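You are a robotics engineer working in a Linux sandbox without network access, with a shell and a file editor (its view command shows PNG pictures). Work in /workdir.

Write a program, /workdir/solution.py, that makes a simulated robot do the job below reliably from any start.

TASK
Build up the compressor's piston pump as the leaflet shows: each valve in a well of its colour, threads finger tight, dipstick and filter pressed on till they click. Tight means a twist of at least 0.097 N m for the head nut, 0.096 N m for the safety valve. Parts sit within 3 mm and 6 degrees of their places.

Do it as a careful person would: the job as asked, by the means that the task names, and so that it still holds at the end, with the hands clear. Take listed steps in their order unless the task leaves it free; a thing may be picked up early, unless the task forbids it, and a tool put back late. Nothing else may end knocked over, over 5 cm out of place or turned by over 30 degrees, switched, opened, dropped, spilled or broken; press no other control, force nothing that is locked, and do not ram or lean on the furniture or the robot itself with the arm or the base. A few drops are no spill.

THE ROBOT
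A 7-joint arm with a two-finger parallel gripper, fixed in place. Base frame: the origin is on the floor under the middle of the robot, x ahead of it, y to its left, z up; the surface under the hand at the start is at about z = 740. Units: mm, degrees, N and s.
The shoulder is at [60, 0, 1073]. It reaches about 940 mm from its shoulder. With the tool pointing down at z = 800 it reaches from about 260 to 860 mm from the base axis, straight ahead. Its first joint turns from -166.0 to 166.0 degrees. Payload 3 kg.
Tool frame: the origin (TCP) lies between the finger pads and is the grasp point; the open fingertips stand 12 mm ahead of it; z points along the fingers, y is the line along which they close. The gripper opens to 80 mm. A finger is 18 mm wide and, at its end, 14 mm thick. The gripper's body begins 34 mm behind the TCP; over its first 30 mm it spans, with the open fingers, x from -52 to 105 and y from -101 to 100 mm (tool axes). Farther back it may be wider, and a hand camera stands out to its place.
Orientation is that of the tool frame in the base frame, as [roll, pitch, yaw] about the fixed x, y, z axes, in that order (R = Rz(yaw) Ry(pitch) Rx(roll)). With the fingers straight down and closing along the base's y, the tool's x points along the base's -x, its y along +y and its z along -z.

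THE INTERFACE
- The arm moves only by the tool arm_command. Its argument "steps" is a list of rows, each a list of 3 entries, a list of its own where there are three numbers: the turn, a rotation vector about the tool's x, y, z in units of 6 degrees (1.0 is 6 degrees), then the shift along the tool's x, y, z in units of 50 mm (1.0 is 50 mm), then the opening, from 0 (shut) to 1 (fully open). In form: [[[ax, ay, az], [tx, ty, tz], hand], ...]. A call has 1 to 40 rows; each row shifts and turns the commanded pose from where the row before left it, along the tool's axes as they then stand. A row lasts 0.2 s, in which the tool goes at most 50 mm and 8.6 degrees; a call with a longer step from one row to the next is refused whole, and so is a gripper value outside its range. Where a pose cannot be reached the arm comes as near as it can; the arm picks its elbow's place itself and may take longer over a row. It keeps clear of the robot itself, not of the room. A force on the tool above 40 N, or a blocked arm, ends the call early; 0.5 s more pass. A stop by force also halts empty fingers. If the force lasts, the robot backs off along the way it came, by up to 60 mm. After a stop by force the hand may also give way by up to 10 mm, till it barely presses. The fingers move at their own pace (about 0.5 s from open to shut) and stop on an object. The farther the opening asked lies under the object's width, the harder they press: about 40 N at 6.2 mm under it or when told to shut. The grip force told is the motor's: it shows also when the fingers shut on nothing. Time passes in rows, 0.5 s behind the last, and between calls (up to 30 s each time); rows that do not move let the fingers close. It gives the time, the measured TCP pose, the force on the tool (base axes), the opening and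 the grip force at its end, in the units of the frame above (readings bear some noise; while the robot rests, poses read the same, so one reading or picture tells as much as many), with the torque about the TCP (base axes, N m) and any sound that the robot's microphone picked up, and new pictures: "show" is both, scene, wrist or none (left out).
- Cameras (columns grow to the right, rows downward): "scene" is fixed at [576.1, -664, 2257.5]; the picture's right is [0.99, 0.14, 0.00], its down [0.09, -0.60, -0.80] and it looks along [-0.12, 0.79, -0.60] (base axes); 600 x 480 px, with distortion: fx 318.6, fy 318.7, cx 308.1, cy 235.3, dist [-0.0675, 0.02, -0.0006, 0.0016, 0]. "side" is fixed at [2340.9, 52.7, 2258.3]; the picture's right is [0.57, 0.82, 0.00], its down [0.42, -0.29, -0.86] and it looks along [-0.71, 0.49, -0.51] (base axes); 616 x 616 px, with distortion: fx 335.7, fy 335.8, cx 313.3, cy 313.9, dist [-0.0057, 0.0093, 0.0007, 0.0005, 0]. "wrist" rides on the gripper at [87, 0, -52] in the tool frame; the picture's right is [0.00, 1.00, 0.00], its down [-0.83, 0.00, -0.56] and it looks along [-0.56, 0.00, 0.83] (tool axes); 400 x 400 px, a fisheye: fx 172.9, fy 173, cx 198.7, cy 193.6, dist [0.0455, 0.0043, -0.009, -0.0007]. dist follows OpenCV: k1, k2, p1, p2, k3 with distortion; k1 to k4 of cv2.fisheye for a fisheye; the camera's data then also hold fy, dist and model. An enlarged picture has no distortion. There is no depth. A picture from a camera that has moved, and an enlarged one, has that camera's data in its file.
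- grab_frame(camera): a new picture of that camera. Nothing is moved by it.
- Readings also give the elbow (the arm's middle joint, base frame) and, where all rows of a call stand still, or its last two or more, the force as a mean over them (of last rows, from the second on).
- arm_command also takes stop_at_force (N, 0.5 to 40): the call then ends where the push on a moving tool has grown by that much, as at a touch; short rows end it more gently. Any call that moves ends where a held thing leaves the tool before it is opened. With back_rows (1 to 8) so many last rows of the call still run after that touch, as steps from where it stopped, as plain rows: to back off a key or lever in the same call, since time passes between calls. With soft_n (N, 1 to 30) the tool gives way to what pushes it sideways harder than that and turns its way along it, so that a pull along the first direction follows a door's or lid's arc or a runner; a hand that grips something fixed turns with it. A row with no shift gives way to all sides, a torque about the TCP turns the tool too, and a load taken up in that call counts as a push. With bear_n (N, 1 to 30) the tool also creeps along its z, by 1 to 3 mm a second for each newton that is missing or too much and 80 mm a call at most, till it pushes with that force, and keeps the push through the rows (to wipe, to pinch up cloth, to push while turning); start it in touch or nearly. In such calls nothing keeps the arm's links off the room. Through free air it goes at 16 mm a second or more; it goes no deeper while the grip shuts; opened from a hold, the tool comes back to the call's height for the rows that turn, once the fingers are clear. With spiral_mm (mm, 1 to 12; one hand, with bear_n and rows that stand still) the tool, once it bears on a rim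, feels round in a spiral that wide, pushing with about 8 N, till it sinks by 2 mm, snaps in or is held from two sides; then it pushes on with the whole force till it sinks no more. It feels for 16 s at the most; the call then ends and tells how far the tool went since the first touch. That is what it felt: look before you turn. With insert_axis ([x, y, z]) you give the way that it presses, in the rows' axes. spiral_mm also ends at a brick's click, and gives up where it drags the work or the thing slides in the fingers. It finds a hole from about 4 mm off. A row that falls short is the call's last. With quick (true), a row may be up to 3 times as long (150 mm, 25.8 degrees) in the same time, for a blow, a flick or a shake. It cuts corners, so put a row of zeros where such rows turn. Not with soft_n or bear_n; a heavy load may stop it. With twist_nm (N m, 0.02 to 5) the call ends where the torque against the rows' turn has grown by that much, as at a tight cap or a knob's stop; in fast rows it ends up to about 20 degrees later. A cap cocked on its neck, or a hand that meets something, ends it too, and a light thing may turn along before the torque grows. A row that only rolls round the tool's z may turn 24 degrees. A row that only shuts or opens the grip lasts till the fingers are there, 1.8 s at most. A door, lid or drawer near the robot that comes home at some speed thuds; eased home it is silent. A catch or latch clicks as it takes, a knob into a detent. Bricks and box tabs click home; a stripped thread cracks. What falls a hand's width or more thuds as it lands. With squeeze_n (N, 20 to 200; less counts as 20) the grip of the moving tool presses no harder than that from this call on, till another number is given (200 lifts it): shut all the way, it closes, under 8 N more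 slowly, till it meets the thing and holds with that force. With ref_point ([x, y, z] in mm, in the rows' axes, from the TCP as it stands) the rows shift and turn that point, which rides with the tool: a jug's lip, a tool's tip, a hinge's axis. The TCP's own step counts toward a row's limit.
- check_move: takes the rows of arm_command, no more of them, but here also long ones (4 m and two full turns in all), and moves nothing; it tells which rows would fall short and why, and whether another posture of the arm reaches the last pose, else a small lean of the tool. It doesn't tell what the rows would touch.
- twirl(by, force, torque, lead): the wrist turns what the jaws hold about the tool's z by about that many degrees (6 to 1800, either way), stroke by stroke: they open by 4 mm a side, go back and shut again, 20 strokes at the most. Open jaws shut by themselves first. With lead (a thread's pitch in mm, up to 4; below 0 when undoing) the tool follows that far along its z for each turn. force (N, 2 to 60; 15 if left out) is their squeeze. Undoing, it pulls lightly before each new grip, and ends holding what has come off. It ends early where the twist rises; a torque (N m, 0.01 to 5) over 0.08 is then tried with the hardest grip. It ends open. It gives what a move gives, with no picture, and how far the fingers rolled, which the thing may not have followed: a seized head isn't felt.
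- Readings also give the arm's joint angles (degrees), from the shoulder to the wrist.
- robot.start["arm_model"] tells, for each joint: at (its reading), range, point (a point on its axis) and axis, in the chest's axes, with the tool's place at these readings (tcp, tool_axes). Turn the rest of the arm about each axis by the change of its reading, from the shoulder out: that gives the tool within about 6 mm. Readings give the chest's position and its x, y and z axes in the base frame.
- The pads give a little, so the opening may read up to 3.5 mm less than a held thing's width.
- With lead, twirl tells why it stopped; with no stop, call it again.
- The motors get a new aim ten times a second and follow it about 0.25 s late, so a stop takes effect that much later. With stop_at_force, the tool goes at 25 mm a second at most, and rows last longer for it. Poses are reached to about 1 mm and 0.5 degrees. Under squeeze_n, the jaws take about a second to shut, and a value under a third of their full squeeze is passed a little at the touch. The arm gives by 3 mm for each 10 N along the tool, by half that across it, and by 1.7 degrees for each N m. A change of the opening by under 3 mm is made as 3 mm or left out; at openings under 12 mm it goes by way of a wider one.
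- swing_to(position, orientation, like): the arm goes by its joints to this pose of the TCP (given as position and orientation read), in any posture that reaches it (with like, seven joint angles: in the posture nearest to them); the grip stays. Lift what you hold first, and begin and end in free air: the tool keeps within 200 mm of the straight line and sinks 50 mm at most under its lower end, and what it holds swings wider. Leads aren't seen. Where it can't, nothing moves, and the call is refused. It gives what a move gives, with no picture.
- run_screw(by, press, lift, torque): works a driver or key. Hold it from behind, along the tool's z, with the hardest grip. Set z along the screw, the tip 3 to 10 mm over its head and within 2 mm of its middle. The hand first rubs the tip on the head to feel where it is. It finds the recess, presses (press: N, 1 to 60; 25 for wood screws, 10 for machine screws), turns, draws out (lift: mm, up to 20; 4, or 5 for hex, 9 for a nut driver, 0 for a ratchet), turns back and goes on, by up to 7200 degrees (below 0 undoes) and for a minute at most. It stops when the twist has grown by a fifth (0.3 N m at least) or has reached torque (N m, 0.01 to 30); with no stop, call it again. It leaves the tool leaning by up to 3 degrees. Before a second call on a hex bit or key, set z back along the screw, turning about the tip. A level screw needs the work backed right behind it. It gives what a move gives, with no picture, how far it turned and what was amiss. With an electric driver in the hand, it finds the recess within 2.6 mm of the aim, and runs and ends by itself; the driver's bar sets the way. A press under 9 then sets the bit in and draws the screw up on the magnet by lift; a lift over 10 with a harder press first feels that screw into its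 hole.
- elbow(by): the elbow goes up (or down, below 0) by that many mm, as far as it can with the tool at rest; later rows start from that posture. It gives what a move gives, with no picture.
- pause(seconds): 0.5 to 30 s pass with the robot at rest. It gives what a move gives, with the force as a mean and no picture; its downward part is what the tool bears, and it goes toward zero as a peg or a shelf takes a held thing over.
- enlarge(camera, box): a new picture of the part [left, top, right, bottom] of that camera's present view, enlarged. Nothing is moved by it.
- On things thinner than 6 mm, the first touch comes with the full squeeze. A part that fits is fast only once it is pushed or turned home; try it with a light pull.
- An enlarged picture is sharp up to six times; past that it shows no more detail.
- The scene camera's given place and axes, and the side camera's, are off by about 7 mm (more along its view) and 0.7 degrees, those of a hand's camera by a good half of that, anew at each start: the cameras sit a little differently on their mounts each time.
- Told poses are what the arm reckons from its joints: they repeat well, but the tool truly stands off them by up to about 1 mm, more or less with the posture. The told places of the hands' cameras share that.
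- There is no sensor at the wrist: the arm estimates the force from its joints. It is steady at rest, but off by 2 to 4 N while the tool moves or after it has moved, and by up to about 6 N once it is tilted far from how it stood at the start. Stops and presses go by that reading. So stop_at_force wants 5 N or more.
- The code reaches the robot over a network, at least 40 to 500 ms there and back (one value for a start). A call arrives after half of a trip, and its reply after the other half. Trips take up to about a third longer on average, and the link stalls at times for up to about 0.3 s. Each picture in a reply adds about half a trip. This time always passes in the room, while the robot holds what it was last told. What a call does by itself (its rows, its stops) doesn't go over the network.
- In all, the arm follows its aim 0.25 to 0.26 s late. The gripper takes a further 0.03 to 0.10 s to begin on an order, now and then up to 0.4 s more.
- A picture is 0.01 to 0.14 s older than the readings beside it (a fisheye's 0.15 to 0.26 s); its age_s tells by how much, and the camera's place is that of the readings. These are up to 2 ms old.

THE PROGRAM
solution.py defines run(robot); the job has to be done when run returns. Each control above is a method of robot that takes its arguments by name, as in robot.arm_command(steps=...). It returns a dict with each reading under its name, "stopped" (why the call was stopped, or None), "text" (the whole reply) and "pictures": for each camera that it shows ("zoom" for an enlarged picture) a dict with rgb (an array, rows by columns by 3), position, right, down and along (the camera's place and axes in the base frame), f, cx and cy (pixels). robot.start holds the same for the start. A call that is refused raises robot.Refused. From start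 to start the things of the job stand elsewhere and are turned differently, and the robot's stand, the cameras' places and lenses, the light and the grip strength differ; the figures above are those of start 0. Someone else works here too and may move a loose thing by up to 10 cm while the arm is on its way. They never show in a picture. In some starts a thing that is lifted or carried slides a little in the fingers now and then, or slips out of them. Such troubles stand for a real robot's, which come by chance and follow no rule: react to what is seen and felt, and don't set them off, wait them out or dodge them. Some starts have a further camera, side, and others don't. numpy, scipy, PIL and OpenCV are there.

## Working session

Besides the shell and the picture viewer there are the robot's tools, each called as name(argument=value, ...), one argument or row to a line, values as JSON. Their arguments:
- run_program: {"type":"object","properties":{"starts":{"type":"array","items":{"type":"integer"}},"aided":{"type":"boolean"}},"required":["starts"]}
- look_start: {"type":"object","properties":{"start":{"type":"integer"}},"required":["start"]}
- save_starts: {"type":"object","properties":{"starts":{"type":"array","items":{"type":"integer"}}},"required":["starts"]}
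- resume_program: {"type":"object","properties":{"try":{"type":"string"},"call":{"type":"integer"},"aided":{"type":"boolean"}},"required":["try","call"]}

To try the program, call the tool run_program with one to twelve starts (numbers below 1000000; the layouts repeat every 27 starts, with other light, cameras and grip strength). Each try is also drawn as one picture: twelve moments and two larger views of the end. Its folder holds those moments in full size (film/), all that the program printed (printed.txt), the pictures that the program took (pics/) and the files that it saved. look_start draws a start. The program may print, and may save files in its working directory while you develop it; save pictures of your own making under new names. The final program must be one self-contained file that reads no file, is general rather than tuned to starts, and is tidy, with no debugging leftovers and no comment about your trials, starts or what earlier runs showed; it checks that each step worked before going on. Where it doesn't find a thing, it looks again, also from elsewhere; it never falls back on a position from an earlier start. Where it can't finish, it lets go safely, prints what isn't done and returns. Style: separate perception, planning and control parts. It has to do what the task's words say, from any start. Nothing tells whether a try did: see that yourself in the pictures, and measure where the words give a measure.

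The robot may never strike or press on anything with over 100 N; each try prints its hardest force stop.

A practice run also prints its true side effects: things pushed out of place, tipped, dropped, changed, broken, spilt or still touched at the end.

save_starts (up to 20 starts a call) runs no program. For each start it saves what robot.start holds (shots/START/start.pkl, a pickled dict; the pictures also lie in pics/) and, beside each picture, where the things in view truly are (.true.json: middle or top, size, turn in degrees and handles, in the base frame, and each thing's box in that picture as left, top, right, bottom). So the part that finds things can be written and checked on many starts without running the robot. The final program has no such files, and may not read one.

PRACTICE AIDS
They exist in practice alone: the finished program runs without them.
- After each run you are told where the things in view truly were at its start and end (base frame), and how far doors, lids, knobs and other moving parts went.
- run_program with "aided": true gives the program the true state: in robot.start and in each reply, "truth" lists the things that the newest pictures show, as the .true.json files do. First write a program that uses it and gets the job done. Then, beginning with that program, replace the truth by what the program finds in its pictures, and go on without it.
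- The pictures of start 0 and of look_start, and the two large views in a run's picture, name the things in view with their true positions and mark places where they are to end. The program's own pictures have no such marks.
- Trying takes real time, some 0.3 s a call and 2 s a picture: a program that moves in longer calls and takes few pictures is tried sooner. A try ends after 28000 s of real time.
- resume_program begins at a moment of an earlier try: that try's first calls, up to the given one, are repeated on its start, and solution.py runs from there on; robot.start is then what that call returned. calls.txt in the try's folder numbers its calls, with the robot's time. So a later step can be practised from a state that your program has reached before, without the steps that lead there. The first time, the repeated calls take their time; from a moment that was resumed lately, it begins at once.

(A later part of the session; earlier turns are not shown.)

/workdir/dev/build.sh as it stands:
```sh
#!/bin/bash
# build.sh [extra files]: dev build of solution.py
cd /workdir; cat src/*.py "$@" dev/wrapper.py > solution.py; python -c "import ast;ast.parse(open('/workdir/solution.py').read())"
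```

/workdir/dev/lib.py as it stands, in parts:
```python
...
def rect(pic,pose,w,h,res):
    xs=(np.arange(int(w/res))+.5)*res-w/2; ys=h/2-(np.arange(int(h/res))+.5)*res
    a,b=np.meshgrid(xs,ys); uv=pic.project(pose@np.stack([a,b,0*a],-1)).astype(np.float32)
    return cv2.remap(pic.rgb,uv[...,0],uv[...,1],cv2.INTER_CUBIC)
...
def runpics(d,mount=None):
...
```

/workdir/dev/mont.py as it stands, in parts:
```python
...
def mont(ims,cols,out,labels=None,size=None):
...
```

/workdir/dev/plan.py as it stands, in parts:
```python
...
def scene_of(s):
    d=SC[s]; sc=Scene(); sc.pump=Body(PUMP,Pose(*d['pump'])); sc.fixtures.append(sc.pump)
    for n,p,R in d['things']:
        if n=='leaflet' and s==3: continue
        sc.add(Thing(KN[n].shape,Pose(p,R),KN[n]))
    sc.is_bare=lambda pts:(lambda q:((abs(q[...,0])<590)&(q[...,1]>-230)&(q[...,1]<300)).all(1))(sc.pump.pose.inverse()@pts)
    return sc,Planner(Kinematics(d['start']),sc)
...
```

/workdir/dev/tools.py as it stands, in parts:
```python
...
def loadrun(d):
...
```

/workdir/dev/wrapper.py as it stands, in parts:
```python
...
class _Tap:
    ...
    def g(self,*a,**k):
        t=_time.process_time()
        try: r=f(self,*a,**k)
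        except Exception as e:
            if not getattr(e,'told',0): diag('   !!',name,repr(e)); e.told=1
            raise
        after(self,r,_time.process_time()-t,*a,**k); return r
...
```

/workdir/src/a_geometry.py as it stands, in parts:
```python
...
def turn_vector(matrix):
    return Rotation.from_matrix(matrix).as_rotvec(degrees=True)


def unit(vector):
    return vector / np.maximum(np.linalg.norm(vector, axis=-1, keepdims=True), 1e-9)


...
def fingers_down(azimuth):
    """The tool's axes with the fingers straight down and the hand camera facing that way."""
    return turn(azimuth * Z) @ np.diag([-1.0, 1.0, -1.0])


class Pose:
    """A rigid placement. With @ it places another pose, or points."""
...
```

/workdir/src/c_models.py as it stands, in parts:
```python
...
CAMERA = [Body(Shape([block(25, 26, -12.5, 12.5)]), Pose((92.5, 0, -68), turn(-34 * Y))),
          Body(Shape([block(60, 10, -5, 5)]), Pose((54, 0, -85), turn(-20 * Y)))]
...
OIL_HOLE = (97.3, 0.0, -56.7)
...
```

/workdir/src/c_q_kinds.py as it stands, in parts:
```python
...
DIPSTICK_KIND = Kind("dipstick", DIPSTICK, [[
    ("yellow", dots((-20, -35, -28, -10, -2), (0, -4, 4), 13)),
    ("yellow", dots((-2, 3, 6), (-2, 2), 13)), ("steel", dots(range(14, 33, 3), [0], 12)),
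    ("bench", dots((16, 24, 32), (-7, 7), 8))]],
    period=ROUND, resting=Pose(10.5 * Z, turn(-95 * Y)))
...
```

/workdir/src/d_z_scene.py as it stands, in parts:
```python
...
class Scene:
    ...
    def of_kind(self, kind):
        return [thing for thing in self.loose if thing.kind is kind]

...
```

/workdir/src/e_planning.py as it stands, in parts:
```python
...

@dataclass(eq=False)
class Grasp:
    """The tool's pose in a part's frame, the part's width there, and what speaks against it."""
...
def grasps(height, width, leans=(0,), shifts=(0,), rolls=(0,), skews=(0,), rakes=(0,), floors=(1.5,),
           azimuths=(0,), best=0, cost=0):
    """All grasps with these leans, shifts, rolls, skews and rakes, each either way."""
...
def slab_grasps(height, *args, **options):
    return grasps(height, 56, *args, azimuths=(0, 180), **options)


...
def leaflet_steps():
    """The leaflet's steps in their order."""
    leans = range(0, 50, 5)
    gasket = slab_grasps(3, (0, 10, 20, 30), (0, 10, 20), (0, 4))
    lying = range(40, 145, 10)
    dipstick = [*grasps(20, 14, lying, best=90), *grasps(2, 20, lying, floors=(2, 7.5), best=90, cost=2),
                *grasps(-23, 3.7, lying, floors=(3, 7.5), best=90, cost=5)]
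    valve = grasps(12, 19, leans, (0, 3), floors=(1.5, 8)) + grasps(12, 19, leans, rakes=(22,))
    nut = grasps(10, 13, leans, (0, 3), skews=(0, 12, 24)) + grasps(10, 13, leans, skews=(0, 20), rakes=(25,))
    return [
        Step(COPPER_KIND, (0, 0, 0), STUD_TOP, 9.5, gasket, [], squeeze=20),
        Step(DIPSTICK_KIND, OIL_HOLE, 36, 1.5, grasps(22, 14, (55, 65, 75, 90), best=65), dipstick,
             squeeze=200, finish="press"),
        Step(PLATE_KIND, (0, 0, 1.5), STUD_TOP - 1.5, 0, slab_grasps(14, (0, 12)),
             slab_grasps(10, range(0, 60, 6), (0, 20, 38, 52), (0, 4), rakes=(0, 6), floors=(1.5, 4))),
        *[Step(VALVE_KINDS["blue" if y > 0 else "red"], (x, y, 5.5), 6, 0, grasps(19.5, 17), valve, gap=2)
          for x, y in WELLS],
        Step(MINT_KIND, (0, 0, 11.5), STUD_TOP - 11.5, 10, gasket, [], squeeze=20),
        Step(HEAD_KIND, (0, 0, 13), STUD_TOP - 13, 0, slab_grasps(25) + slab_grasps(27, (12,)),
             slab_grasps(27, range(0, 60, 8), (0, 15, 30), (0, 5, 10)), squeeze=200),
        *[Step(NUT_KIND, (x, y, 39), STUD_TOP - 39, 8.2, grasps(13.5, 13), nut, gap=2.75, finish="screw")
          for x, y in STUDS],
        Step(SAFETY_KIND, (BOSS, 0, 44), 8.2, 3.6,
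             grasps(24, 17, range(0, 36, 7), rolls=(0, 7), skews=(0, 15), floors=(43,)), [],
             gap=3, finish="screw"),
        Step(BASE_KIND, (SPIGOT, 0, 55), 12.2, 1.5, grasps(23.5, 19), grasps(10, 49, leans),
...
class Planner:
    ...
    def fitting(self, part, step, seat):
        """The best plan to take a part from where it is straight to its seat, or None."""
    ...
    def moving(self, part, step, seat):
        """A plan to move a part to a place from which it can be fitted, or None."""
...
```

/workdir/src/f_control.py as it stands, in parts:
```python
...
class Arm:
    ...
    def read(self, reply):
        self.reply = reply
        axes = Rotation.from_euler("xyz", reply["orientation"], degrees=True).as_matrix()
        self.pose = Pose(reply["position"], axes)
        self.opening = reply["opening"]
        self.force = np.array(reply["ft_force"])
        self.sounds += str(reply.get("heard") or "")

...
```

View /workdir/view/a.png

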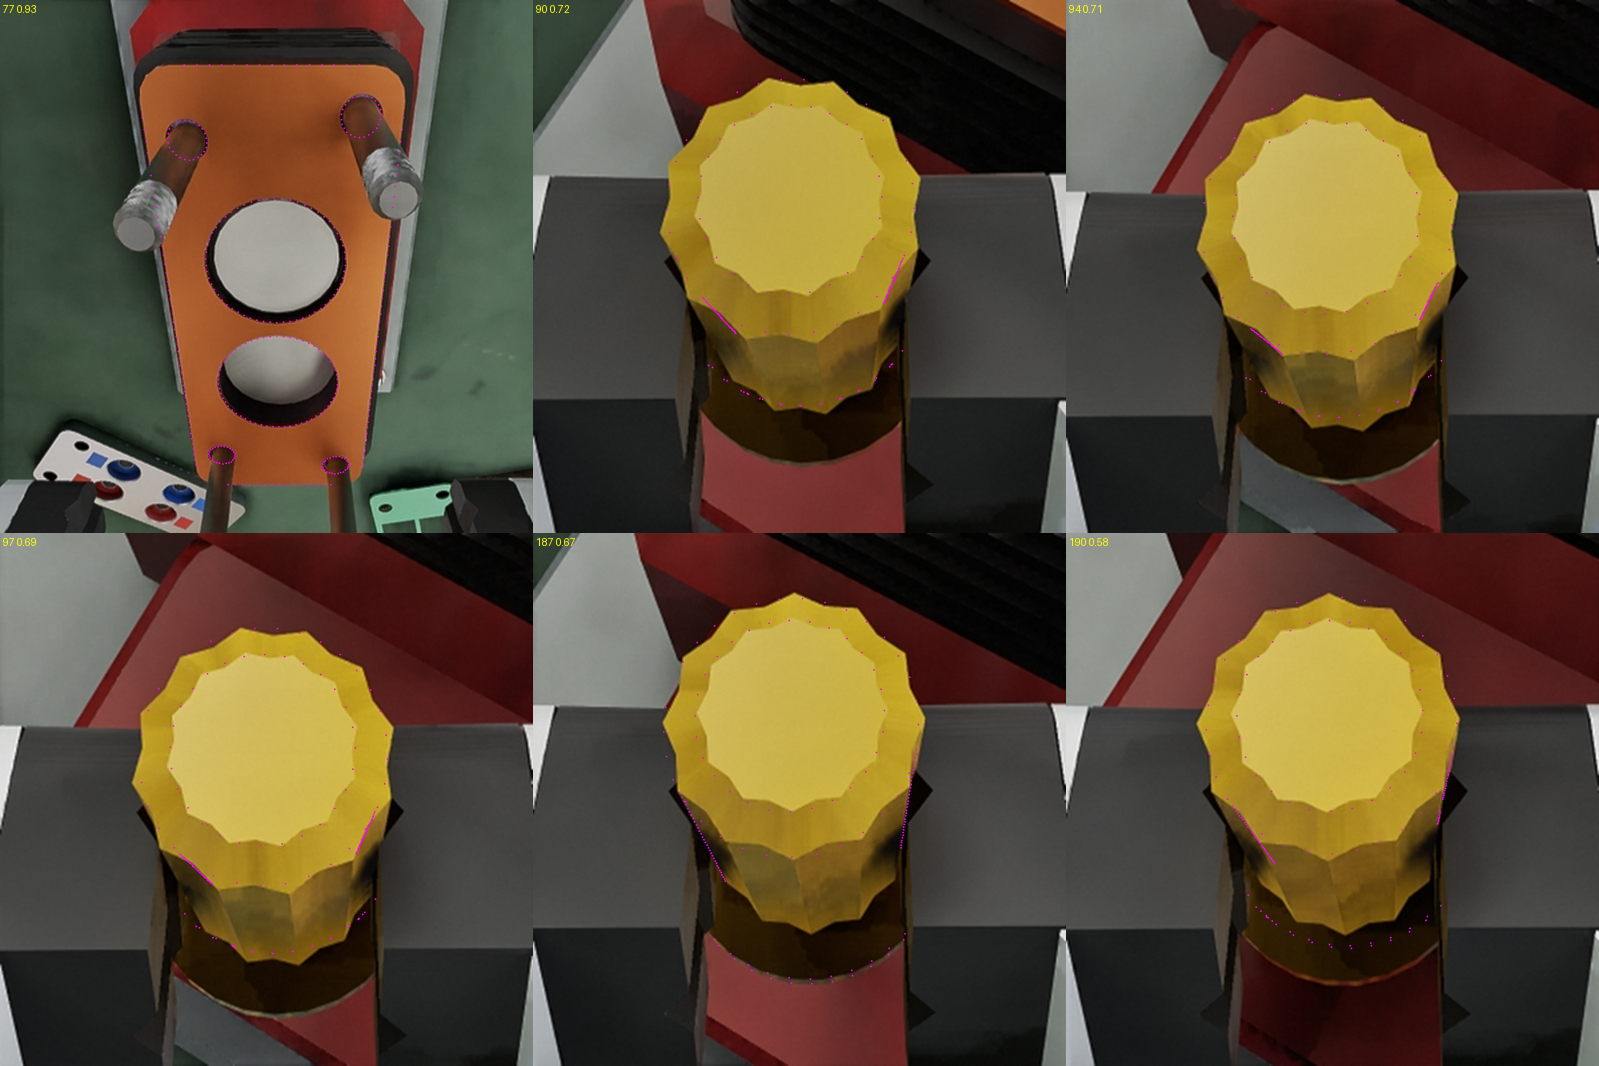

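```bash
cd /workdir/dev && python - <<'E'
from lib import *
ims=[]
for r,a in(('029_start0',73),('029_start11',58),('029_start15',51)):
  P,log=runpics(r)
  for n in range(a,a+5):
    e=log[n]
    if e['name']=='arm_command': print(n,e['reply']['position'],e['reply']['ft_force'],e['reply']['opening'],(e['reply']['stopped'] or '')[:20])
  p=[p for p in P if a-2<=p.n<=a+4][0]; f=Pose(*log[p.n]['fits'][-1][2])
  print([ (t['centre'],t['size']) for t in p.truth if 'rest' in t['name']])
  ims.append(rect(p,f@Pose((0,0,-4)),200,200,.4))
P,log=runpics('028'); p=[p for p in P if 'side' in p.tags][4]; ims.append(cv2.resize(p.rgb[:200,260:],None,fx=3,fy=3,interpolation=cv2.INTER_CUBIC))
mont(ims,4,'/workdir/view/a.png',size=450)
E
```

```text
74 [87.6, 480.9, 784.7] [-1.1, -0.1, 1.1] 67.4 
75 [87.5, 481.2, 757.2] [-1.0, -1.2, 3.0] 67.4 
76 [87.6, 481.2, 757.2] [-1.3, -0.6, 0.4] 55.6 
77 [87.2, 480.8, 786.1] [-0.1, -0.1, -0.9] 55.6 
[([122.0, 515.0, 747.0], [98.0, 160.0, 14.0])]
59 [194.1, 460.5, 784.6] [1.0, 0.8, 4.1] 66.9 
60 [194.4, 461.0, 757.5] [0.2, 0.2, 3.9] 66.9 
61 [194.5, 461.0, 757.5] [-0.2, -2.1, 5.7] 55.7 
62 [194.6, 460.6, 786.3] [-0.5, 0.1, 0.6] 55.7 
[([219.0, 501.0, 747.0], [98.0, 160.0, 14.0])]
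52 [185.2, 416.1, 785.4] [0.2, -1.3, 1.6] 67.0 
53 [184.7, 415.8, 757.8] [-0.9, -1.2, 3.5] 66.9 
54 [184.6, 415.7, 757.8] [-0.8, -1.4, 4.4] 55.6 
55 [185.1, 415.7, 787.5] [-0.1, -0.3, -1.7] 55.6 
[([204.0, 460.0, 747.0], [98.0, 160.0, 14.0])]
```

View /workdir/view/a.png

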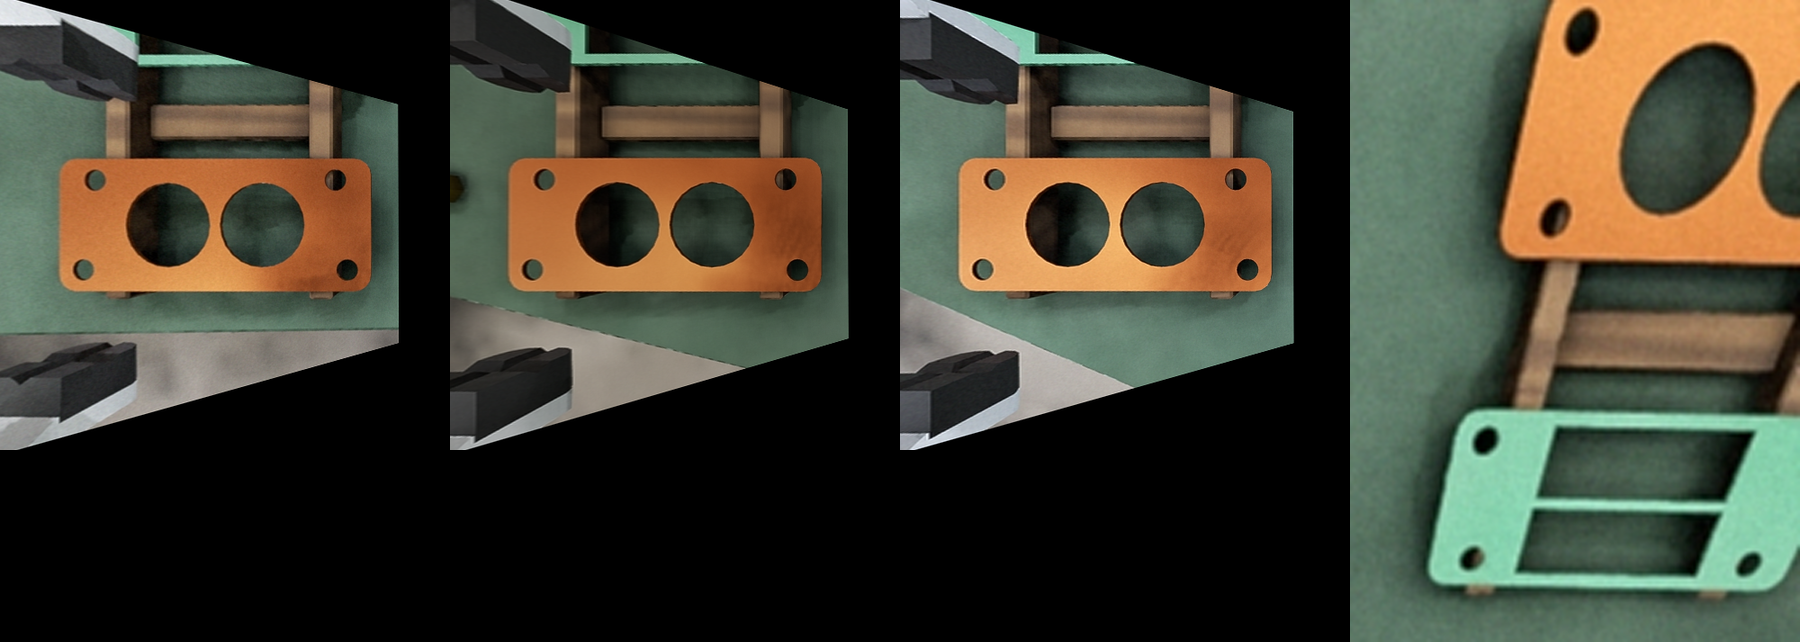

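```bash
cd /workdir && python - <<'E'
s=open('src/e_planning.py').read()
s=s.replace("gasket = slab_grasps(3, (0, 10, 20, 30), (0, 10, 20), (0, 4))","gasket = slab_grasps(7, (0, 10, 20, 30), (0, 10, 20), (0, 4), floors=(8,))")
s=s.replace("STUD_TOP, 9.5, gasket","STUD_TOP, 8, gasket").replace("STUD_TOP - 11.5, 10, gasket","STUD_TOP - 11.5, 8, gasket")
s=s.replace('''        Step(DIPSTICK_KIND, OIL_HOLE, 36, 1.5, grasps(22, 14, (55, 65, 75, 90), best=65), dipstick,
             squeeze=200, finish="press"),''','''        Step(DIPSTICK_KIND, OIL_HOLE, 36, 1.5, side_on(grasps(22, 14, (50, 57, 64, 85, 90, 95), best=90)),
             side_on(dipstick), squeeze=200, finish="press"),''')
s=s.replace('''@dataclass(eq=False)
class Step:''','''def side_on(choices):
    """The grasps in which the hand camera does not look along the part's axis."""
    return [grasp for grasp in choices if abs(unit(grasp.pose @ CAMERA[0].pose.p - grasp.pose.p)[2]) < 0.88]


@dataclass(eq=False)
class Step:''')
open('src/e_planning.py','w').write(s)
E
cd dev; export OMP_NUM_THREADS=1 OPENBLAS_NUM_THREADS=1; python - <<'E'
from plan import *
st=leaflet_steps()[1]
print([round(turn_vector(fingers_down(0).T@g.pose.R)[1]) for g in st.fitting])
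for s in range(21):
    sc,pl=scene_of(s); d=sc.of_kind(DIPSTICK_KIND)[0]; seat=sc.pump.pose@Pose(st.seat); p=pl.fitting(d,st,seat); mv=''
    if not p:
        m=pl.moving(d,st,seat); mv='mv' if m else 'FAIL'
        if m: mv+=f'{turn_vector(fingers_down(0).T@m.grasp.pose.R)[1]:.0f}/{m.grasp.width}'; d.pose=m.target; p=pl.fitting(d,st,seat)
    print(s,mv,p and round(turn_vector(fingers_down(0).T@p.grasp.pose.R)[1]),end='; ')
E
./build.sh
```

```text
[-95, -90, -85, -64, -57, -50, 85, 90, 95]
0  90; 1  90; 2  90; 3  85; 4  90; 5  90; 6 mv-70/3.7 -64; 7  90; 8 mv130/3.7 90; 9 mv-90/3.7 90; 10  90; 11  90; 12  90; 13 mv110/3.7 85; 14  90; 15  90; 16  90; 17  85; 18 mv100/3.7 85; 19 mv140/3.7 95; 20  95; 
```

run_program(
  starts=[0,11,15],
  aided=true,
)

```text
start 0: the program ran to its end; ended at 594 s after 392 calls; force stops 0; side effects: none; picture: runs/030_start0/film.png
truly, at the start (base frame, mm): copper gasket middle [88.0, 481.0, 755.0], turned -46.0 degrees; valve plate middle [317.0, 739.0, 745.0], turned -150.0 degrees; delivery valve middle [257.0, 482.0, 747.0], turned -173.0 degrees; intake valve middle [302.0, 253.0, 747.0], turned 45.0 degrees; head gasket middle [157.0, 548.0, 755.0], turned -46.0 degrees; cylinder head middle [615.0, 148.0, 767.0], turned -135.0 degrees; pleated element middle [487.0, 229.0, 751.0], turned 71.0 degrees; pump dipstick middle [-29.0, 677.0, 750.0], turned 128.0 degrees; safety valve middle [117.0, 704.0, 793.0], turned -28.0 degrees; filter base middle [726.0, 67.0, 749.0], turned 106.0 degrees; filter cover middle [752.0, 304.0, 754.0], turned -50.0 degrees; gasket rest middle [122.0, 515.0, 747.0], turned -46.0 degrees; drilled block middle [131.0, 730.0, 760.0], turned -28.0 degrees
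truly, at the end (base frame, mm): copper gasket middle [425.0, 424.0, 853.0], turned -45.0 degrees; valve plate middle [425.0, 424.0, 859.0], turned -45.0 degrees; head gasket middle [157.0, 548.0, 755.0], turned -46.0 degrees; cylinder head middle [615.0, 148.0, 767.0], turned -135.0 degrees; pleated element middle [487.0, 229.0, 751.0], turned 71.0 degrees; head nut middle [509.0, 100.0, 745.0], turned 14.0 degrees; filter base middle [726.0, 67.0, 749.0], turned 106.0 degrees; filter cover middle [752.0, 304.0, 754.0], turned -50.0 degrees
head nut: the head nut is not where it was
solution.py:1447: UserWarning: Gimbal lock detected. Setting third angle to zero since it is not possible to uniquely determine all angles.
  arm.travel((target @ self.held.inverse()).shifted((entry + 45) * Z))
red valve: the arm did not get through: the held thing left the tool; the commanded pose is now the measured one
red valve: the arm did not get through: stopped in row 4: the held thing left the tool; the commanded pose is now the measured one
Stopped: no red valve was found.
Not done: red valve, head gasket, cylinder head, head nut, head nut, head nut, head nut, safety valve, filter base, filter element, filter cover
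cpu 36 s, 392 calls

start 11: the program ran to its end; ended at 346 s after 247 calls; force stops 0; side effects: none; picture: runs/030_start11/film.png
truly, at the start (base frame, mm): copper gasket middle [194.0, 460.0, 755.0], turned -32.0 degrees; valve plate middle [417.0, 637.0, 745.0], turned -172.0 degrees; delivery valve middle [393.0, 267.0, 747.0], turned -67.0 degrees; delivery valve middle [691.0, 197.0, 747.0], turned -4.0 degrees; intake valve middle [525.0, 175.0, 747.0], turned 17.0 degrees; intake valve middle [606.0, 296.0, 747.0], turned -147.0 degrees; head gasket middle [244.0, 542.0, 755.0], turned -32.0 degrees; cylinder head middle [780.0, 307.0, 767.0], turned 45.0 degrees; pleated element middle [586.0, 228.0, 751.0], turned -44.0 degrees; pump dipstick middle [279.0, 770.0, 750.0], turned -138.0 degrees; filter base middle [497.0, 257.0, 749.0], turned -126.0 degrees; filter cover middle [676.0, 97.0, 754.0], turned -71.0 degrees
truly, at the end (base frame, mm): 
copper gasket: the arm did not get through: the held thing left the tool; the commanded pose is now the measured one
copper gasket: the copper gasket is not where it was
copper gasket: the copper gasket is not where it was
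copper gasket: the copper gasket is not where it was
copper gasket: the copper gasket is not where it was
copper gasket: the copper gasket is not where it was
copper gasket: the copper gasket is not where it was
Stopped: the copper gasket could not be fitted.
Not done: copper gasket, dipstick, valve plate, blue valve, blue valve, red valve, red valve, head gasket, cylinder head, head nut, head nut, head nut, head nut, safety valve, filter base, filter element, filter cover
cpu 50 s, 247 calls

start 15: the program ran to its end; ended at 1468 s after 640 calls; force stops 1, the hardest at 40 N; side effects: none; picture: runs/030_start15/film.png
truly, at the start (base frame, mm): copper gasket middle [186.0, 415.0, 755.0], turned -22.0 degrees; valve plate middle [492.0, 524.0, 745.0], turned -71.0 degrees; head gasket middle [222.0, 504.0, 755.0], turned -22.0 degrees; cylinder head middle [772.0, 245.0, 767.0], turned -151.0 degrees; pleated element middle [317.0, 292.0, 751.0], turned 52.0 degrees; pump dipstick middle [131.0, 630.0, 750.0], turned 147.0 degrees; safety valve middle [358.0, 571.0, 793.0], turned -9.0 degrees; filter base middle [621.0, 222.0, 749.0], turned 52.0 degrees; filter cover middle [631.0, 116.0, 754.0], turned 140.0 degrees; gasket rest middle [204.0, 460.0, 747.0], turned -22.0 degrees
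truly, at the end (base frame, mm): copper gasket middle [495.0, 353.0, 853.0], turned -45.0 degrees; valve plate middle [495.0, 353.0, 858.0], turned -45.0 degrees; head gasket middle [495.0, 353.0, 864.0], turned -45.0 degrees; cylinder head middle [495.0, 353.0, 892.0], turned -45.0 degrees; pleated element middle [317.0, 292.0, 751.0], turned 52.0 degrees; filter base middle [621.0, 222.0, 749.0], turned 52.0 degrees; filter cover middle [631.0, 116.0, 754.0], turned 140.0 degrees
solution.py:1447: UserWarning: Gimbal lock detected. Setting third angle to zero since it is not possible to uniquely determine all angles.
  arm.travel((target @ self.held.inverse()).shifted((entry + 45) * Z))
red valve: the red valve is not where it was
head nut: a stroke did not get through: stopped in row 9: the force on the tool passed its limit at 40 N (the readings are from after the stop); the commanded pose is now the measured one
Stopped: no head nut was found.
Not done: head nut, safety valve, filter base, filter element, filter cover
cpu 47 s, 640 calls
```

```bash
cd /workdir && for s in 0 11 15; do echo "== $s"; grep -v "  held" runs/030_start$s/diag.txt | cut -c1-170; done
```

```text
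== 0
[19 22s] pump True (array([424.22, 424.55, 852.12]), np.float64(-44.9)) mount [ 87.16   0.6  -63.3 ]
[52 60s] searched 8 views; lacks []
[52 60s] moving head nut r 667 (5, array([ 0.,  0., 10.]), 0, 0, 1.5, 'to', array([645., 337., 740.])) cpu 2
[55 79s]    !! take Lost('the head nut is not where it was')
[61 88s] searched 9 views; lacks []
[61 88s] COPPER GASKET direct r 481 lean 0 [0. 0. 7.] cpu 0
[68 101s]     took ag 0.99 off [-1.6 -0.4 -1.6] op 55.9
[80 119s]     in at [ 0.8  0.1  7.6 -0.   0.  -0.1]
[83 123s]     inspect off=[0.57 0.44 0.24 0.29] agreement=0.98
[83 123s] DIPSTICK direct r 680 lean 90 [ 0.  0. 22.] cpu 0
[91 138s]     took ag 0.81 off [-1.2 -1.2 -0.4] op 12.8
[113 174s]     in at [-0.3 -0.4  1.6  0.1  0.4 -0.3]
[120 181s]     press clicked=1.0
[123 185s]     inspect off=[-1.24 -0.45  0.27  0.6 ] agreement=0.71
[123 185s] VALVE PLATE direct r 783 lean 0 [ 0.  0. 14.] cpu 0
[131 200s]     took ag 0.91 off [-0.7 -0.1  0.9] op 55.9
[143 221s]     in at [ 0.4  0.4 -0.1  0.1 -0.1 -0.1]
[150 233s]     inspect off=[0.34 0.2  0.19 0.59] agreement=0.6
[150 233s] BLUE VALVE direct r 575 lean 0 [ 0.   0.  19.5] cpu 0
[158 249s]     took ag 0.95 off [ 0.9 -0.4  1.2] op 15.5
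[170 265s]     in at [-0.3 -0.5  0.1 -0.7 -0.  -0.4]
[173 268s]     inspect off=[ 0.21  0.23 -1.21  0.86] agreement=0.94
[173 268s] BLUE VALVE direct r 349 lean 0 [ 0.   0.  19.5] cpu 0
[181 282s]     took ag 0.94 off [2.5 0.5 1.6] op 15.1
[193 298s]     in at [-0.4 -0.3  0.4 -0.2  0.5  0.4]
[196 302s]     inspect off=[ 0.07 -0.01 -0.55  0.14] agreement=0.97
[196 302s] RED VALVE direct r 520 lean 0 [ 0.   0.  19.5] cpu 0
[204 315s]     took ag 0.93 off [2.8 1.  0.8] op 15.5
[206 318s]    !! insert Trouble('the arm did not get through: the held thing left the tool; the commanded pose is now the measured one')
[260 400s] searched 35 views; lacks ['red valve']
[260 400s] RED VALVE direct r 722 lean 0 [ 0.   0.  19.5] cpu 0
[267 412s]     took ag 0.95 off [1.1 4.  1.3] op 15.1
[268 414s]    !! insert Trouble('the arm did not get through: stopped in row 4: the held thing left the tool; the commanded pose is now the measured one')
[324 492s] searched 61 views; lacks ['red valve']
[324 492s] RED VALVE direct r 729 lean 0 [ 0.   0.  19.5] cpu 0
[331 504s]     took ag 0.94 off [ 0.5  1.4 -0.3] op 15.3
[343 520s]     in at [ 0.5 -0.6 -0.2  0.1  0.  -0.6]
[346 524s]     inspect off=[ 0.3   0.05 -0.55  0.58] agreement=0.97
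[392 594s] searched 83 views; lacks ['red valve']
[392 594s]    !! choose Trouble('no red valve was found')
== 11
[22 26s] pump True (array([496.01, 424.04, 852.25]), np.float64(-44.9)) mount [ 82.75   2.96 -51.89]
[33 38s]   rejected cylinder head [496. 723.]
[54 58s] searched 7 views; lacks []
[54 58s] COPPER GASKET direct r 479 lean 0 [0. 0. 7.] cpu 0
[61 82s]     took ag 0.95 off [-1.5  0.  -0.1] op 56.0
[63 86s]    !! insert Trouble('the arm did not get through: the held thing left the tool; the commanded pose is now the measured one')
[72 99s]   rejected copper gasket [607. 488.]
[75 104s] searched 11 views; lacks []
[75 104s] COPPER GASKET direct r 735 lean 10 [10.  0.  7.] cpu 0
[78 112s]    !! take Lost('the copper gasket is not where it was')
[84 122s] searched 12 views; lacks []
[84 122s] COPPER GASKET direct r 738 lean 10 [10.  0.  7.] cpu 0
[87 131s]    !! take Lost('the copper gasket is not where it was')
[93 138s]   rejected copper gasket [607. 487.]
[96 141s]   rejected copper gasket [609. 484.]
[99 144s]   rejected copper gasket [605. 485.]
[102 147s]   rejected copper gasket [609. 482.]
[109 155s]   rejected copper gasket [601. 489.]
[116 162s]   rejected copper gasket [607. 483.]
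[127 179s] searched 27 views; lacks []
[127 179s] COPPER GASKET direct r 738 lean 10 [10.  0.  7.] cpu 0
[130 188s]    !! take Lost('the copper gasket is not where it was')
[136 195s]   rejected copper gasket [607. 487.]
[139 198s]   rejected copper gasket [609. 483.]
[142 201s]   rejected copper gasket [606. 487.]
[145 204s]   rejected copper gasket [608. 483.]
[152 212s] searched 34 views; lacks []
[152 212s] COPPER GASKET direct r 734 lean 10 [10.  0.  7.] cpu 1
[155 219s]    !! take Lost('the copper gasket is not where it was')
[161 229s] searched 35 views; lacks []
[161 229s] COPPER GASKET direct r 738 lean 10 [10.  0.  7.] cpu 0
[164 238s]    !! take Lost('the copper gasket is not where it was')
[170 245s]   rejected copper gasket [607. 487.]
[173 248s]   rejected copper gasket [609. 482.]
[176 251s]   rejected copper gasket [607. 487.]
[179 254s]   rejected copper gasket [609. 483.]
[186 261s]   rejected copper gasket [606. 490.]
[193 268s]   rejected copper gasket [608. 485.]
[204 287s] searched 50 views; lacks []
[204 287s] COPPER GASKET direct r 737 lean 10 [10.  0.  7.] cpu 0
[207 296s]    !! take Lost('the copper gasket is not where it was')
[213 304s]   rejected copper gasket [607. 487.]
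[216 306s]   rejected copper gasket [608. 482.]
[219 310s]   rejected copper gasket [606. 486.]
[222 312s]   rejected copper gasket [609. 483.]
[229 321s]   rejected copper gasket [603. 490.]
[236 328s]   rejected copper gasket [608. 486.]
[247 346s] searched 65 views; lacks []
[247 346s]    !! run Trouble('the copper gasket could not be fitted')
== 15
[19 25s] pump True (array([494.22, 354.59, 852.2 ]), np.float64(-45.0)) mount [ 85.79   1.71 -56.71]
[48 64s] searched 6 views; lacks []
[48 64s] COPPER GASKET direct r 433 lean 0 [0. 0. 7.] cpu 0
[55 90s]     took ag 0.95 off [ 0.7  1.5 -0.6] op 55.8
[67 111s]     in at [ 0.2 -0.3  7.1  0.   0.   0. ]
[70 115s]     inspect off=[0.15 0.63 0.11 0.25] agreement=0.94
[70 115s] DIPSTICK direct r 634 lean 90 [ 0.  0. 22.] cpu 0
[78 133s]     took ag 0.78 off [-1.2  0.  -1.7] op 12.9
[90 156s]     in at [ 0.1 -0.2  1.3 -0.1  0.1 -0.9]
[96 163s]     press clicked=1.0
[99 166s]     inspect off=[-0.49  0.54  0.56  0.58] agreement=0.75
[99 166s] VALVE PLATE direct r 680 lean 0 [ 0.  0. 14.] cpu 0
[107 183s]     took ag 0.93 off [-0.6 -0.5 -0. ] op 55.9
[119 205s]     in at [ 0.5 -0.2  0.4 -0.1 -0.1  0.2]
[126 218s]     inspect off=[ 0.62 -0.42  0.6   0.27] agreement=0.67
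[126 218s] BLUE VALVE direct r 517 lean 0 [ 0.   0.  19.5] cpu 0
[134 235s]     took ag 0.95 off [ 1.3 -0.8  1.6] op 15.6
[146 255s]     in at [-1.   0.2  0.8  0.3  0.3  1.2]
[149 259s]     inspect off=[-0.55  0.17  0.17  0.13] agreement=0.96
[149 259s] BLUE VALVE direct r 658 lean 0 [ 0.   0.  19.5] cpu 0
[157 276s]     took ag 0.91 off [0.9 1.1 1.2] op 15.6
[169 295s]     in at [-0.2 -0.1  0.5 -0.2  0.  -0.2]
[172 299s]     inspect off=[ 0.46 -0.17 -0.12  0.45] agreement=0.97
[172 299s] RED VALVE direct r 447 lean 0 [ 0.   0.  19.5] cpu 0
[176 306s]    !! take Lost('the red valve is not where it was')
[182 314s] searched 7 views; lacks []
[182 314s] RED VALVE direct r 472 lean 0 [ 0.   0.  19.5] cpu 0
[189 328s]     took ag 0.96 off [ 0.8 -1.4  0.6] op 15.8
[201 346s]     in at [ 1.  -0.2 -0.4 -0.2 -0.9 -0.4]
[204 351s]     inspect off=[ 0.11 -0.33 -0.41  0.19] agreement=1.0
[204 351s] RED VALVE direct r 374 lean 0 [ 0.   0.  19.5] cpu 0
[212 366s]     took ag 0.93 off [ 1.4 -1.4  1. ] op 15.6
[224 384s]     in at [-0.6 -0.1  0.9 -0.1  0.5 -0.4]
[227 388s]     inspect off=[ 0.11  0.02 -0.02  0.45] agreement=0.99
[227 388s] HEAD GASKET direct r 529 lean 0 [0. 0. 7.] cpu 0
[235 404s]     took ag 0.97 off [0.4 1.3 0.2] op 55.4
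[247 424s]     in at [ 0.9 -0.2  7.9  0.3  0.2 -0.1]
[250 428s]     inspect off=[ 0.13 -0.1  -0.48  0.29] agreement=0.87
[250 428s] CYLINDER HEAD direct r 754 lean 0 [ 0.  0. 25.] cpu 0
[258 444s]     took ag 0.83 off [-0.2 -0.5 -0. ] op 55.9
[270 466s]     in at [ 0.1 -0.6  0.6 -0.4  0.1 -0.1]
[273 470s]     inspect off=[ 0.04 -0.36  0.1   0.11] agreement=0.77
[273 470s] HEAD NUT direct r 515 lean 0 [ 0.   0.  13.5] cpu 1
[281 486s]     took ag 0.88 off [-0.4 -1.9  1. ] op 12.4
[293 503s]     in at [ 0.5 -0.2  7.7  0.3 -0.3 -0.4]
[347 690s]     screwed
[348 690s]     inspect off=[-0.17 -0.21  0.91  0.18] agreement=0.87
[348 690s] HEAD NUT direct r 493 lean 0 [ 0.   0.  13.5] cpu 1
[356 708s]     took ag 0.83 off [ 2.1  0.9 -0.2] op 12.4
[368 727s]     in at [ 0.4  0.3  8.7  0.3 -0.1  0.4]
[381 840s]    !! screw Trouble('a stroke did not get through: stopped in row 9: the force on the tool passed its limit at 40 N (the readings are from after the stop); the
[436 936s] searched 33 views; lacks ['head nut']
[436 936s] HEAD NUT direct r 416 lean 0 [ 0.   0.  13.5] cpu 1
[443 950s]     took ag 0.93 off [-0.5 -2.3  0.7] op 12.4
[465 980s]     in at [-0.2 -0.4 10.  -0.1 -0.2 -0.1]
[519 1164s]     screwed
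[520 1164s]     inspect off=[-0.37  0.    1.24  0.28] agreement=0.92
[520 1164s] HEAD NUT direct r 695 lean 0 [ 0.   0.  13.5] cpu 1
[528 1182s]     took ag 0.83 off [-0.5  0.3  0.3] op 12.4
[539 1200s]     in at [ 0.8 -0.   7.5 -0.5 -0.5 -0.5]
[593 1386s]     screwed
[594 1386s]     inspect off=[0.22 0.07 0.51 0.33] agreement=0.88
[640 1467s] searched 55 views; lacks ['head nut']
[640 1467s]    !! choose Trouble('no head nut was found')
```

```bash
cd /workdir/dev && cat > lg.py <<'E'
"lg.py run a b : calls"
from lib import *
def lg(r,a,b):
    log=loadrun(glob.glob(f'/workdir/runs/{r}*')[0])
    for n in range(a,min(b+1,len(log))):
        e=log[n]; R=e.get('reply')
        if R is None: print(n,e['name'],'REFUSED',e['refused'][:100]); continue
        if 'position' not in R: print(n,e['name']); continue
        print(n,e['name'][:5],len(e['args'].get('steps',[])),f"{R['clock']:.1f}",R['position'],np.round(R['orientation']).astype(int),np.round(R['ft_force']).astype(int),R['ft_torque'][2],'op',R['opening'],R['finger_force'],R.get('heard') or '',(R['stopped'] or '')[:50])
    return log
if __name__=='__main__': lg(sys.argv[1],int(sys.argv[2]),int(sys.argv[3]))
E
python lg.py 030_start0 202 208; python lg.py 030_start0 265 270; python lg.py 030_start11 59 65; python lg.py 030_start15 376 383; python - <<'E'
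from lib import *
for r,name,a in (('030_start0','delivery',200),('030_start11','copper',58)):
    log=loadrun('/workdir/runs/'+r); last=None
    for n,e in enumerate(log[a:],a):
        T=[(t['centre'],t.get('tilt')) for t in e.get('reply',{}).get('truth') or [] if name in t['name']]
        if T and T!=last: print(r,n,T); last=T
E
```

```text
202 arm_c 9 311.8 [256.7, 481.9, 760.6] [180   0 -45] [-2  1  0] -0.04 op 28.3 0.0  
203 arm_c 3 313.2 [256.7, 481.9, 760.7] [180   0 -45] [-1  1  0] -0.07 op 15.5 39.5  
204 arm_c 5 314.8 [256.8, 482.5, 790.5] [180   0 -45] [-1  0 -1] -0.01 op 15.5 40.2  
205 arm_c 9 317.2 [258.2, 481.3, 1035.0] [180   0 -45] [-1  0 -2] -0.05 op 15.5 39.9  
206 swing 0 318.4 [292.5, 471.3, 1034.7] [180   0 -55] [ 0  0 -1] -0.12 op 0.0 28.1 thud the held thing left the tool; the commanded pose i
207 arm_c 3 319.6 [288.6, 472.5, 1035.3] [180   0 -54] [-1  1  0] -0.14 op 10.1 0.1  
208 arm_c 3 321.2 [288.7, 472.5, 1035.2] [180   0 -54] [-1  1 -1] -0.13 op 80.0 0.1  
265 arm_c 9 409.2 [758.8, 172.3, 760.4] [ 180    0 -120] [0 0 0] -0.04 op 28.1 0.0  
266 arm_c 3 410.6 [758.8, 172.2, 760.7] [ 180    0 -120] [0 0 1] -0.02 op 15.1 40.2  
267 arm_c 5 412.2 [758.5, 172.1, 790.8] [ 180    0 -120] [ 0  0 -2] -0.15 op 15.1 40.5  
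268 arm_c 9 413.7 [757.7, 172.1, 910.6] [-180    0 -120] [-1  1 -1] -0.06 op 0.0 30.3  stopped in row 4: the held thing left the tool; th
269 arm_c 3 414.9 [757.9, 172.1, 910.6] [ 180    0 -120] [-1  0 -1] 0.02 op 10.1 0.1  
270 arm_c 6 416.7 [740.3, 167.7, 1035.6] [ 180    0 -120] [-1 -1  0] -0.01 op 10.1 0.0  
59 arm_c 9 78.2 [193.7, 460.7, 761.6] [-180    0  -31] [-1  0  2] 0.2 op 66.9 0.2  
60 arm_c 3 79.9 [193.8, 460.8, 761.7] [-180    0  -31] [-1  0  2] 0.21 op 56.0 20.0  
61 arm_c 5 81.5 [194.2, 460.1, 791.2] [-180    0  -31] [ 1 -1  0] -0.03 op 56.0 20.4  
62 arm_c 9 84.0 [193.1, 460.3, 1035.5] [-180    0  -31] [-2  1  0] -0.04 op 56.0 21.2  
63 swing 0 86.0 [498.5, 423.6, 1035.3] [-180    0  -45] [0 1 0] 0.11 op 37.8 0.1 thud the held thing left the tool; the commanded pose i
64 arm_c 3 87.5 [497.8, 423.7, 1035.5] [-180    0  -45] [0 1 0] -0.07 op 47.7 0.0  
65 arm_c 3 88.9 [497.8, 423.7, 1035.5] [-180    0  -45] [0 1 0] -0.08 op 79.7 0.0  
376 arm_c 40 791.7 [470.7, 404.1, 905.4] [-180    0  -63] [-1  0  2] 0.12 op 18.8 0.1  
377 arm_c 40 803.2 [471.5, 404.0, 904.3] [-180    0  -63] [1 0 0] -0.13 op 18.6 0.1  
378 arm_c 40 815.0 [470.9, 404.1, 903.7] [-180    0  -63] [ 1 -1  2] 0.04 op 18.8 0.1  
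379 arm_c 40 825.9 [470.7, 405.3, 903.9] [180   0 -62] [-1  3  5] 0.13 op 18.9 0.4  
380 arm_c 40 836.7 [470.2, 406.6, 903.6] [-180    0  -62] [-2  3  8] -0.05 op 18.8 0.3  
381 arm_c 40 839.7 [471.3, 402.5, 903.7] [-180    0 -106] [-1  0  3] 0.06 op 17.8 0.1  stopped in row 9: the force on the tool passed its
382 arm_c 3 841.3 [472.0, 403.7, 903.7] [-180    0 -106] [0 0 1] -0.04 op 27.9 0.0  
383 arm_c 6 843.3 [471.9, 402.7, 1034.5] [ 180    0 -106] [-1  0  0] -0.2 op 27.9 0.0  
030_start0 200 [([257.0, 482.0, 747.0], 0)]
030_start0 203 [([257.0, 482.0, 748.0], 0)]
030_start0 204 [([257.0, 482.0, 778.0], 0)]
030_start0 205 [([258.0, 481.0, 1022.0], 0)]
030_start0 206 [([238.0, 481.0, 750.0], 169)]
030_start0 207 [([230.0, 481.0, 747.0], 180)]
030_start0 226 [([230.0, 481.0, 747.0], 180), ([758.0, 172.0, 747.0], 0)]
030_start0 238 [([230.0, 481.0, 747.0], 180)]
030_start0 254 [([230.0, 481.0, 747.0], 180), ([758.0, 172.0, 747.0], 0)]
030_start0 266 [([230.0, 481.0, 747.0], 180), ([759.0, 172.0, 748.0], 0)]
030_start0 267 [([230.0, 481.0, 747.0], 180), ([758.0, 172.0, 778.0], 0)]
030_start0 268 [([230.0, 481.0, 747.0], 180), ([763.0, 187.0, 747.0], 0)]
030_start0 282 [([230.0, 481.0, 747.0], 180)]
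030_start0 290 [([230.0, 481.0, 747.0], 180), ([763.0, 187.0, 747.0], 0)]
030_start0 302 [([230.0, 481.0, 747.0], 180)]
030_start0 318 [([230.0, 481.0, 747.0], 180), ([763.0, 187.0, 747.0], 0)]
030_start0 330 [([230.0, 481.0, 747.0], 180), ([763.0, 187.0, 748.0], 0)]
030_start0 331 [([230.0, 481.0, 747.0], 180), ([763.0, 187.0, 777.0], 0)]
030_start0 332 [([230.0, 481.0, 747.0], 180), ([736.0, 179.0, 1022.0], 0)]
030_start0 333 [([230.0, 481.0, 747.0], 180), ([430.0, 400.0, 1022.0], 0)]
030_start0 334 [([230.0, 481.0, 747.0], 180), ([430.0, 401.0, 915.0], 1)]
030_start0 335 [([230.0, 481.0, 747.0], 180), ([431.0, 400.0, 895.0], 1)]
030_start0 337 [([230.0, 481.0, 747.0], 180), ([430.0, 400.0, 882.0], 1)]
030_start0 339 [([230.0, 481.0, 747.0], 180), ([430.0, 401.0, 874.0], 1)]
030_start0 341 [([230.0, 481.0, 747.0], 180), ([431.0, 401.0, 866.0], 1)]
030_start0 342 [([230.0, 481.0, 747.0], 180), ([431.0, 401.0, 864.0], 0)]
030_start0 350 [([230.0, 481.0, 747.0], 180)]
030_start0 354 [([230.0, 481.0, 747.0], 180), ([431.0, 401.0, 864.0], 0)]
030_start0 358 [([230.0, 481.0, 747.0], 180)]
030_start0 360 [([230.0, 481.0, 747.0], 180), ([431.0, 401.0, 864.0], 0)]
030_start0 362 [([230.0, 481.0, 747.0], 180)]
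030_start0 370 [([230.0, 481.0, 747.0], 180), ([431.0, 401.0, 864.0], 0)]
030_start0 374 [([230.0, 481.0, 747.0], 180)]
030_start0 382 [([230.0, 481.0, 747.0], 180), ([431.0, 401.0, 864.0], 0)]
030_start0 390 [([230.0, 481.0, 747.0], 180)]
030_start11 58 [([194.0, 460.0, 755.0], 0)]
030_start11 61 [([195.0, 460.0, 784.0], 0)]
030_start11 62 [([193.0, 460.0, 1029.0], 0)]
030_start11 63 [([636.0, 522.0, 770.0], 159)]
```

```bash
cd /workdir/runs && for d in 029_start11 030_start0 030_start11 030_start15; do ls -ld --time-style=full-iso $d | cut -c24-70; ls -l --time-style=full-iso $d/pics | awk '{print $7,$9}' | sed -n '2p;$p'; done; ls -l --time-style=full-iso 030_start15/pics | grep png | awk '{print substr($7,1,8),$9}' | awk 'NR%12==0' | tr '\n' ' '; ls -l --time-style=full-iso ../solution.py 030_start15; head -c 600 030_start15/calls.txt; nproc; uptime
```

```text
t 4096 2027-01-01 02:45:27.462657161 +0000 029_
00:00:00.000000000 000_scene.json
00:00:00.000000000 654_zoom.png
t 4096 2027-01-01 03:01:44.302703860 +0000 030_
00:00:00.000000000 000_scene.json
00:00:00.000000000 436_zoom.png
t 4096 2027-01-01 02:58:09.302693582 +0000 030_
00:00:00.000000000 000_scene.json
00:00:00.000000000 282_zoom.png
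t 4096 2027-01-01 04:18:28.250923958 +0000 030_
00:00:00.000000000 000_scene.json
00:00:00.000000000 701_zoom.png
00:00:00 023_zoom.png 00:00:00 043_zoom.png 00:00:00 062_zoom.png 00:00:00 126_zoom.png 00:00:00 179_zoom.png 00:00:00 231_zoom.png 00:00:00 280_zoom.png 00:00:00 330_zoom.png 00:00:00 416_zoom.png 00:00:00 460_zoom.png 00:00:00 484_zoom.png 00:00:00 543_zoom.png 00:00:00 640_zoom.png 00:00:00 676_zoom.png 00:00:00 701_zoom.png -rw-r--r-- 1 agent agent 83721 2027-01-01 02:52:20.210676893 +0000 ../solution.py

030_start15:
total 3436
-rw-r--r-- 1 agent agent   14380 1970-01-01 00:00:00.000000000 +0000 calls.txt
-rw-r--r-- 1 agent agent    9212 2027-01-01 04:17:58.006922512 +0000 diag.txt
drwxr-xr-x 2 agent agent    4096 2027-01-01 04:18:28.190923955 +0000 film
-rw-r--r-- 1 agent agent 1217305 1970-01-01 00:00:00.000000000 +0000 film.png
-rw-r--r-- 1 agent agent 2159147 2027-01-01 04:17:58.038922513 +0000 log.pkl
drwxr-xr-x 2 agent agent   12288 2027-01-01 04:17:57.976506411 +0000 pics
-rw-r--r-- 1 agent agent     572 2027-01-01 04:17:58.038922513 +0000 printed.txt
-rw-r--r-- 1 agent agent   83721 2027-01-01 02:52:41.502853083 +0000 solution.py
1 3.1 s swing_to
2 3.4 s enlarge
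3 3.8 s enlarge
4 5.8 s swing_to
5 6.1 s enlarge
6 7.1 s enlarge
7 7.5 s enlarge
8 9.9 s swing_to
9 11.4 s arm_command
10 11.7 s enlarge
11 14.4 s swing_to
12 15.9 s arm_command
13 16.2 s enlarge
14 19.0 s swing_to
15 20.5 s arm_command
16 20.8 s enlarge
17 23.6 s swing_to
18 25.2 s arm_command
19 25.5 s enlarge
20 31.0 s swing_to
21 31.3 s enlarge
22 32.4 s enlarge
23 33.5 s enlarge
24 35.2 s enlarge
25 35.9 s enlarge
26 36.7 s enlarge
27 38.6 s swing_to
28 38.9 s enlarge
29 40.0 s enlarge
30 44.0 s swing_to
31 44.2 s enlarge
32 45.1 s enlarge
33 46.5 s enlarg2
 04:35:28 up  8:47,  0 users,  load average: 0.02, 0.01, 0.00
```

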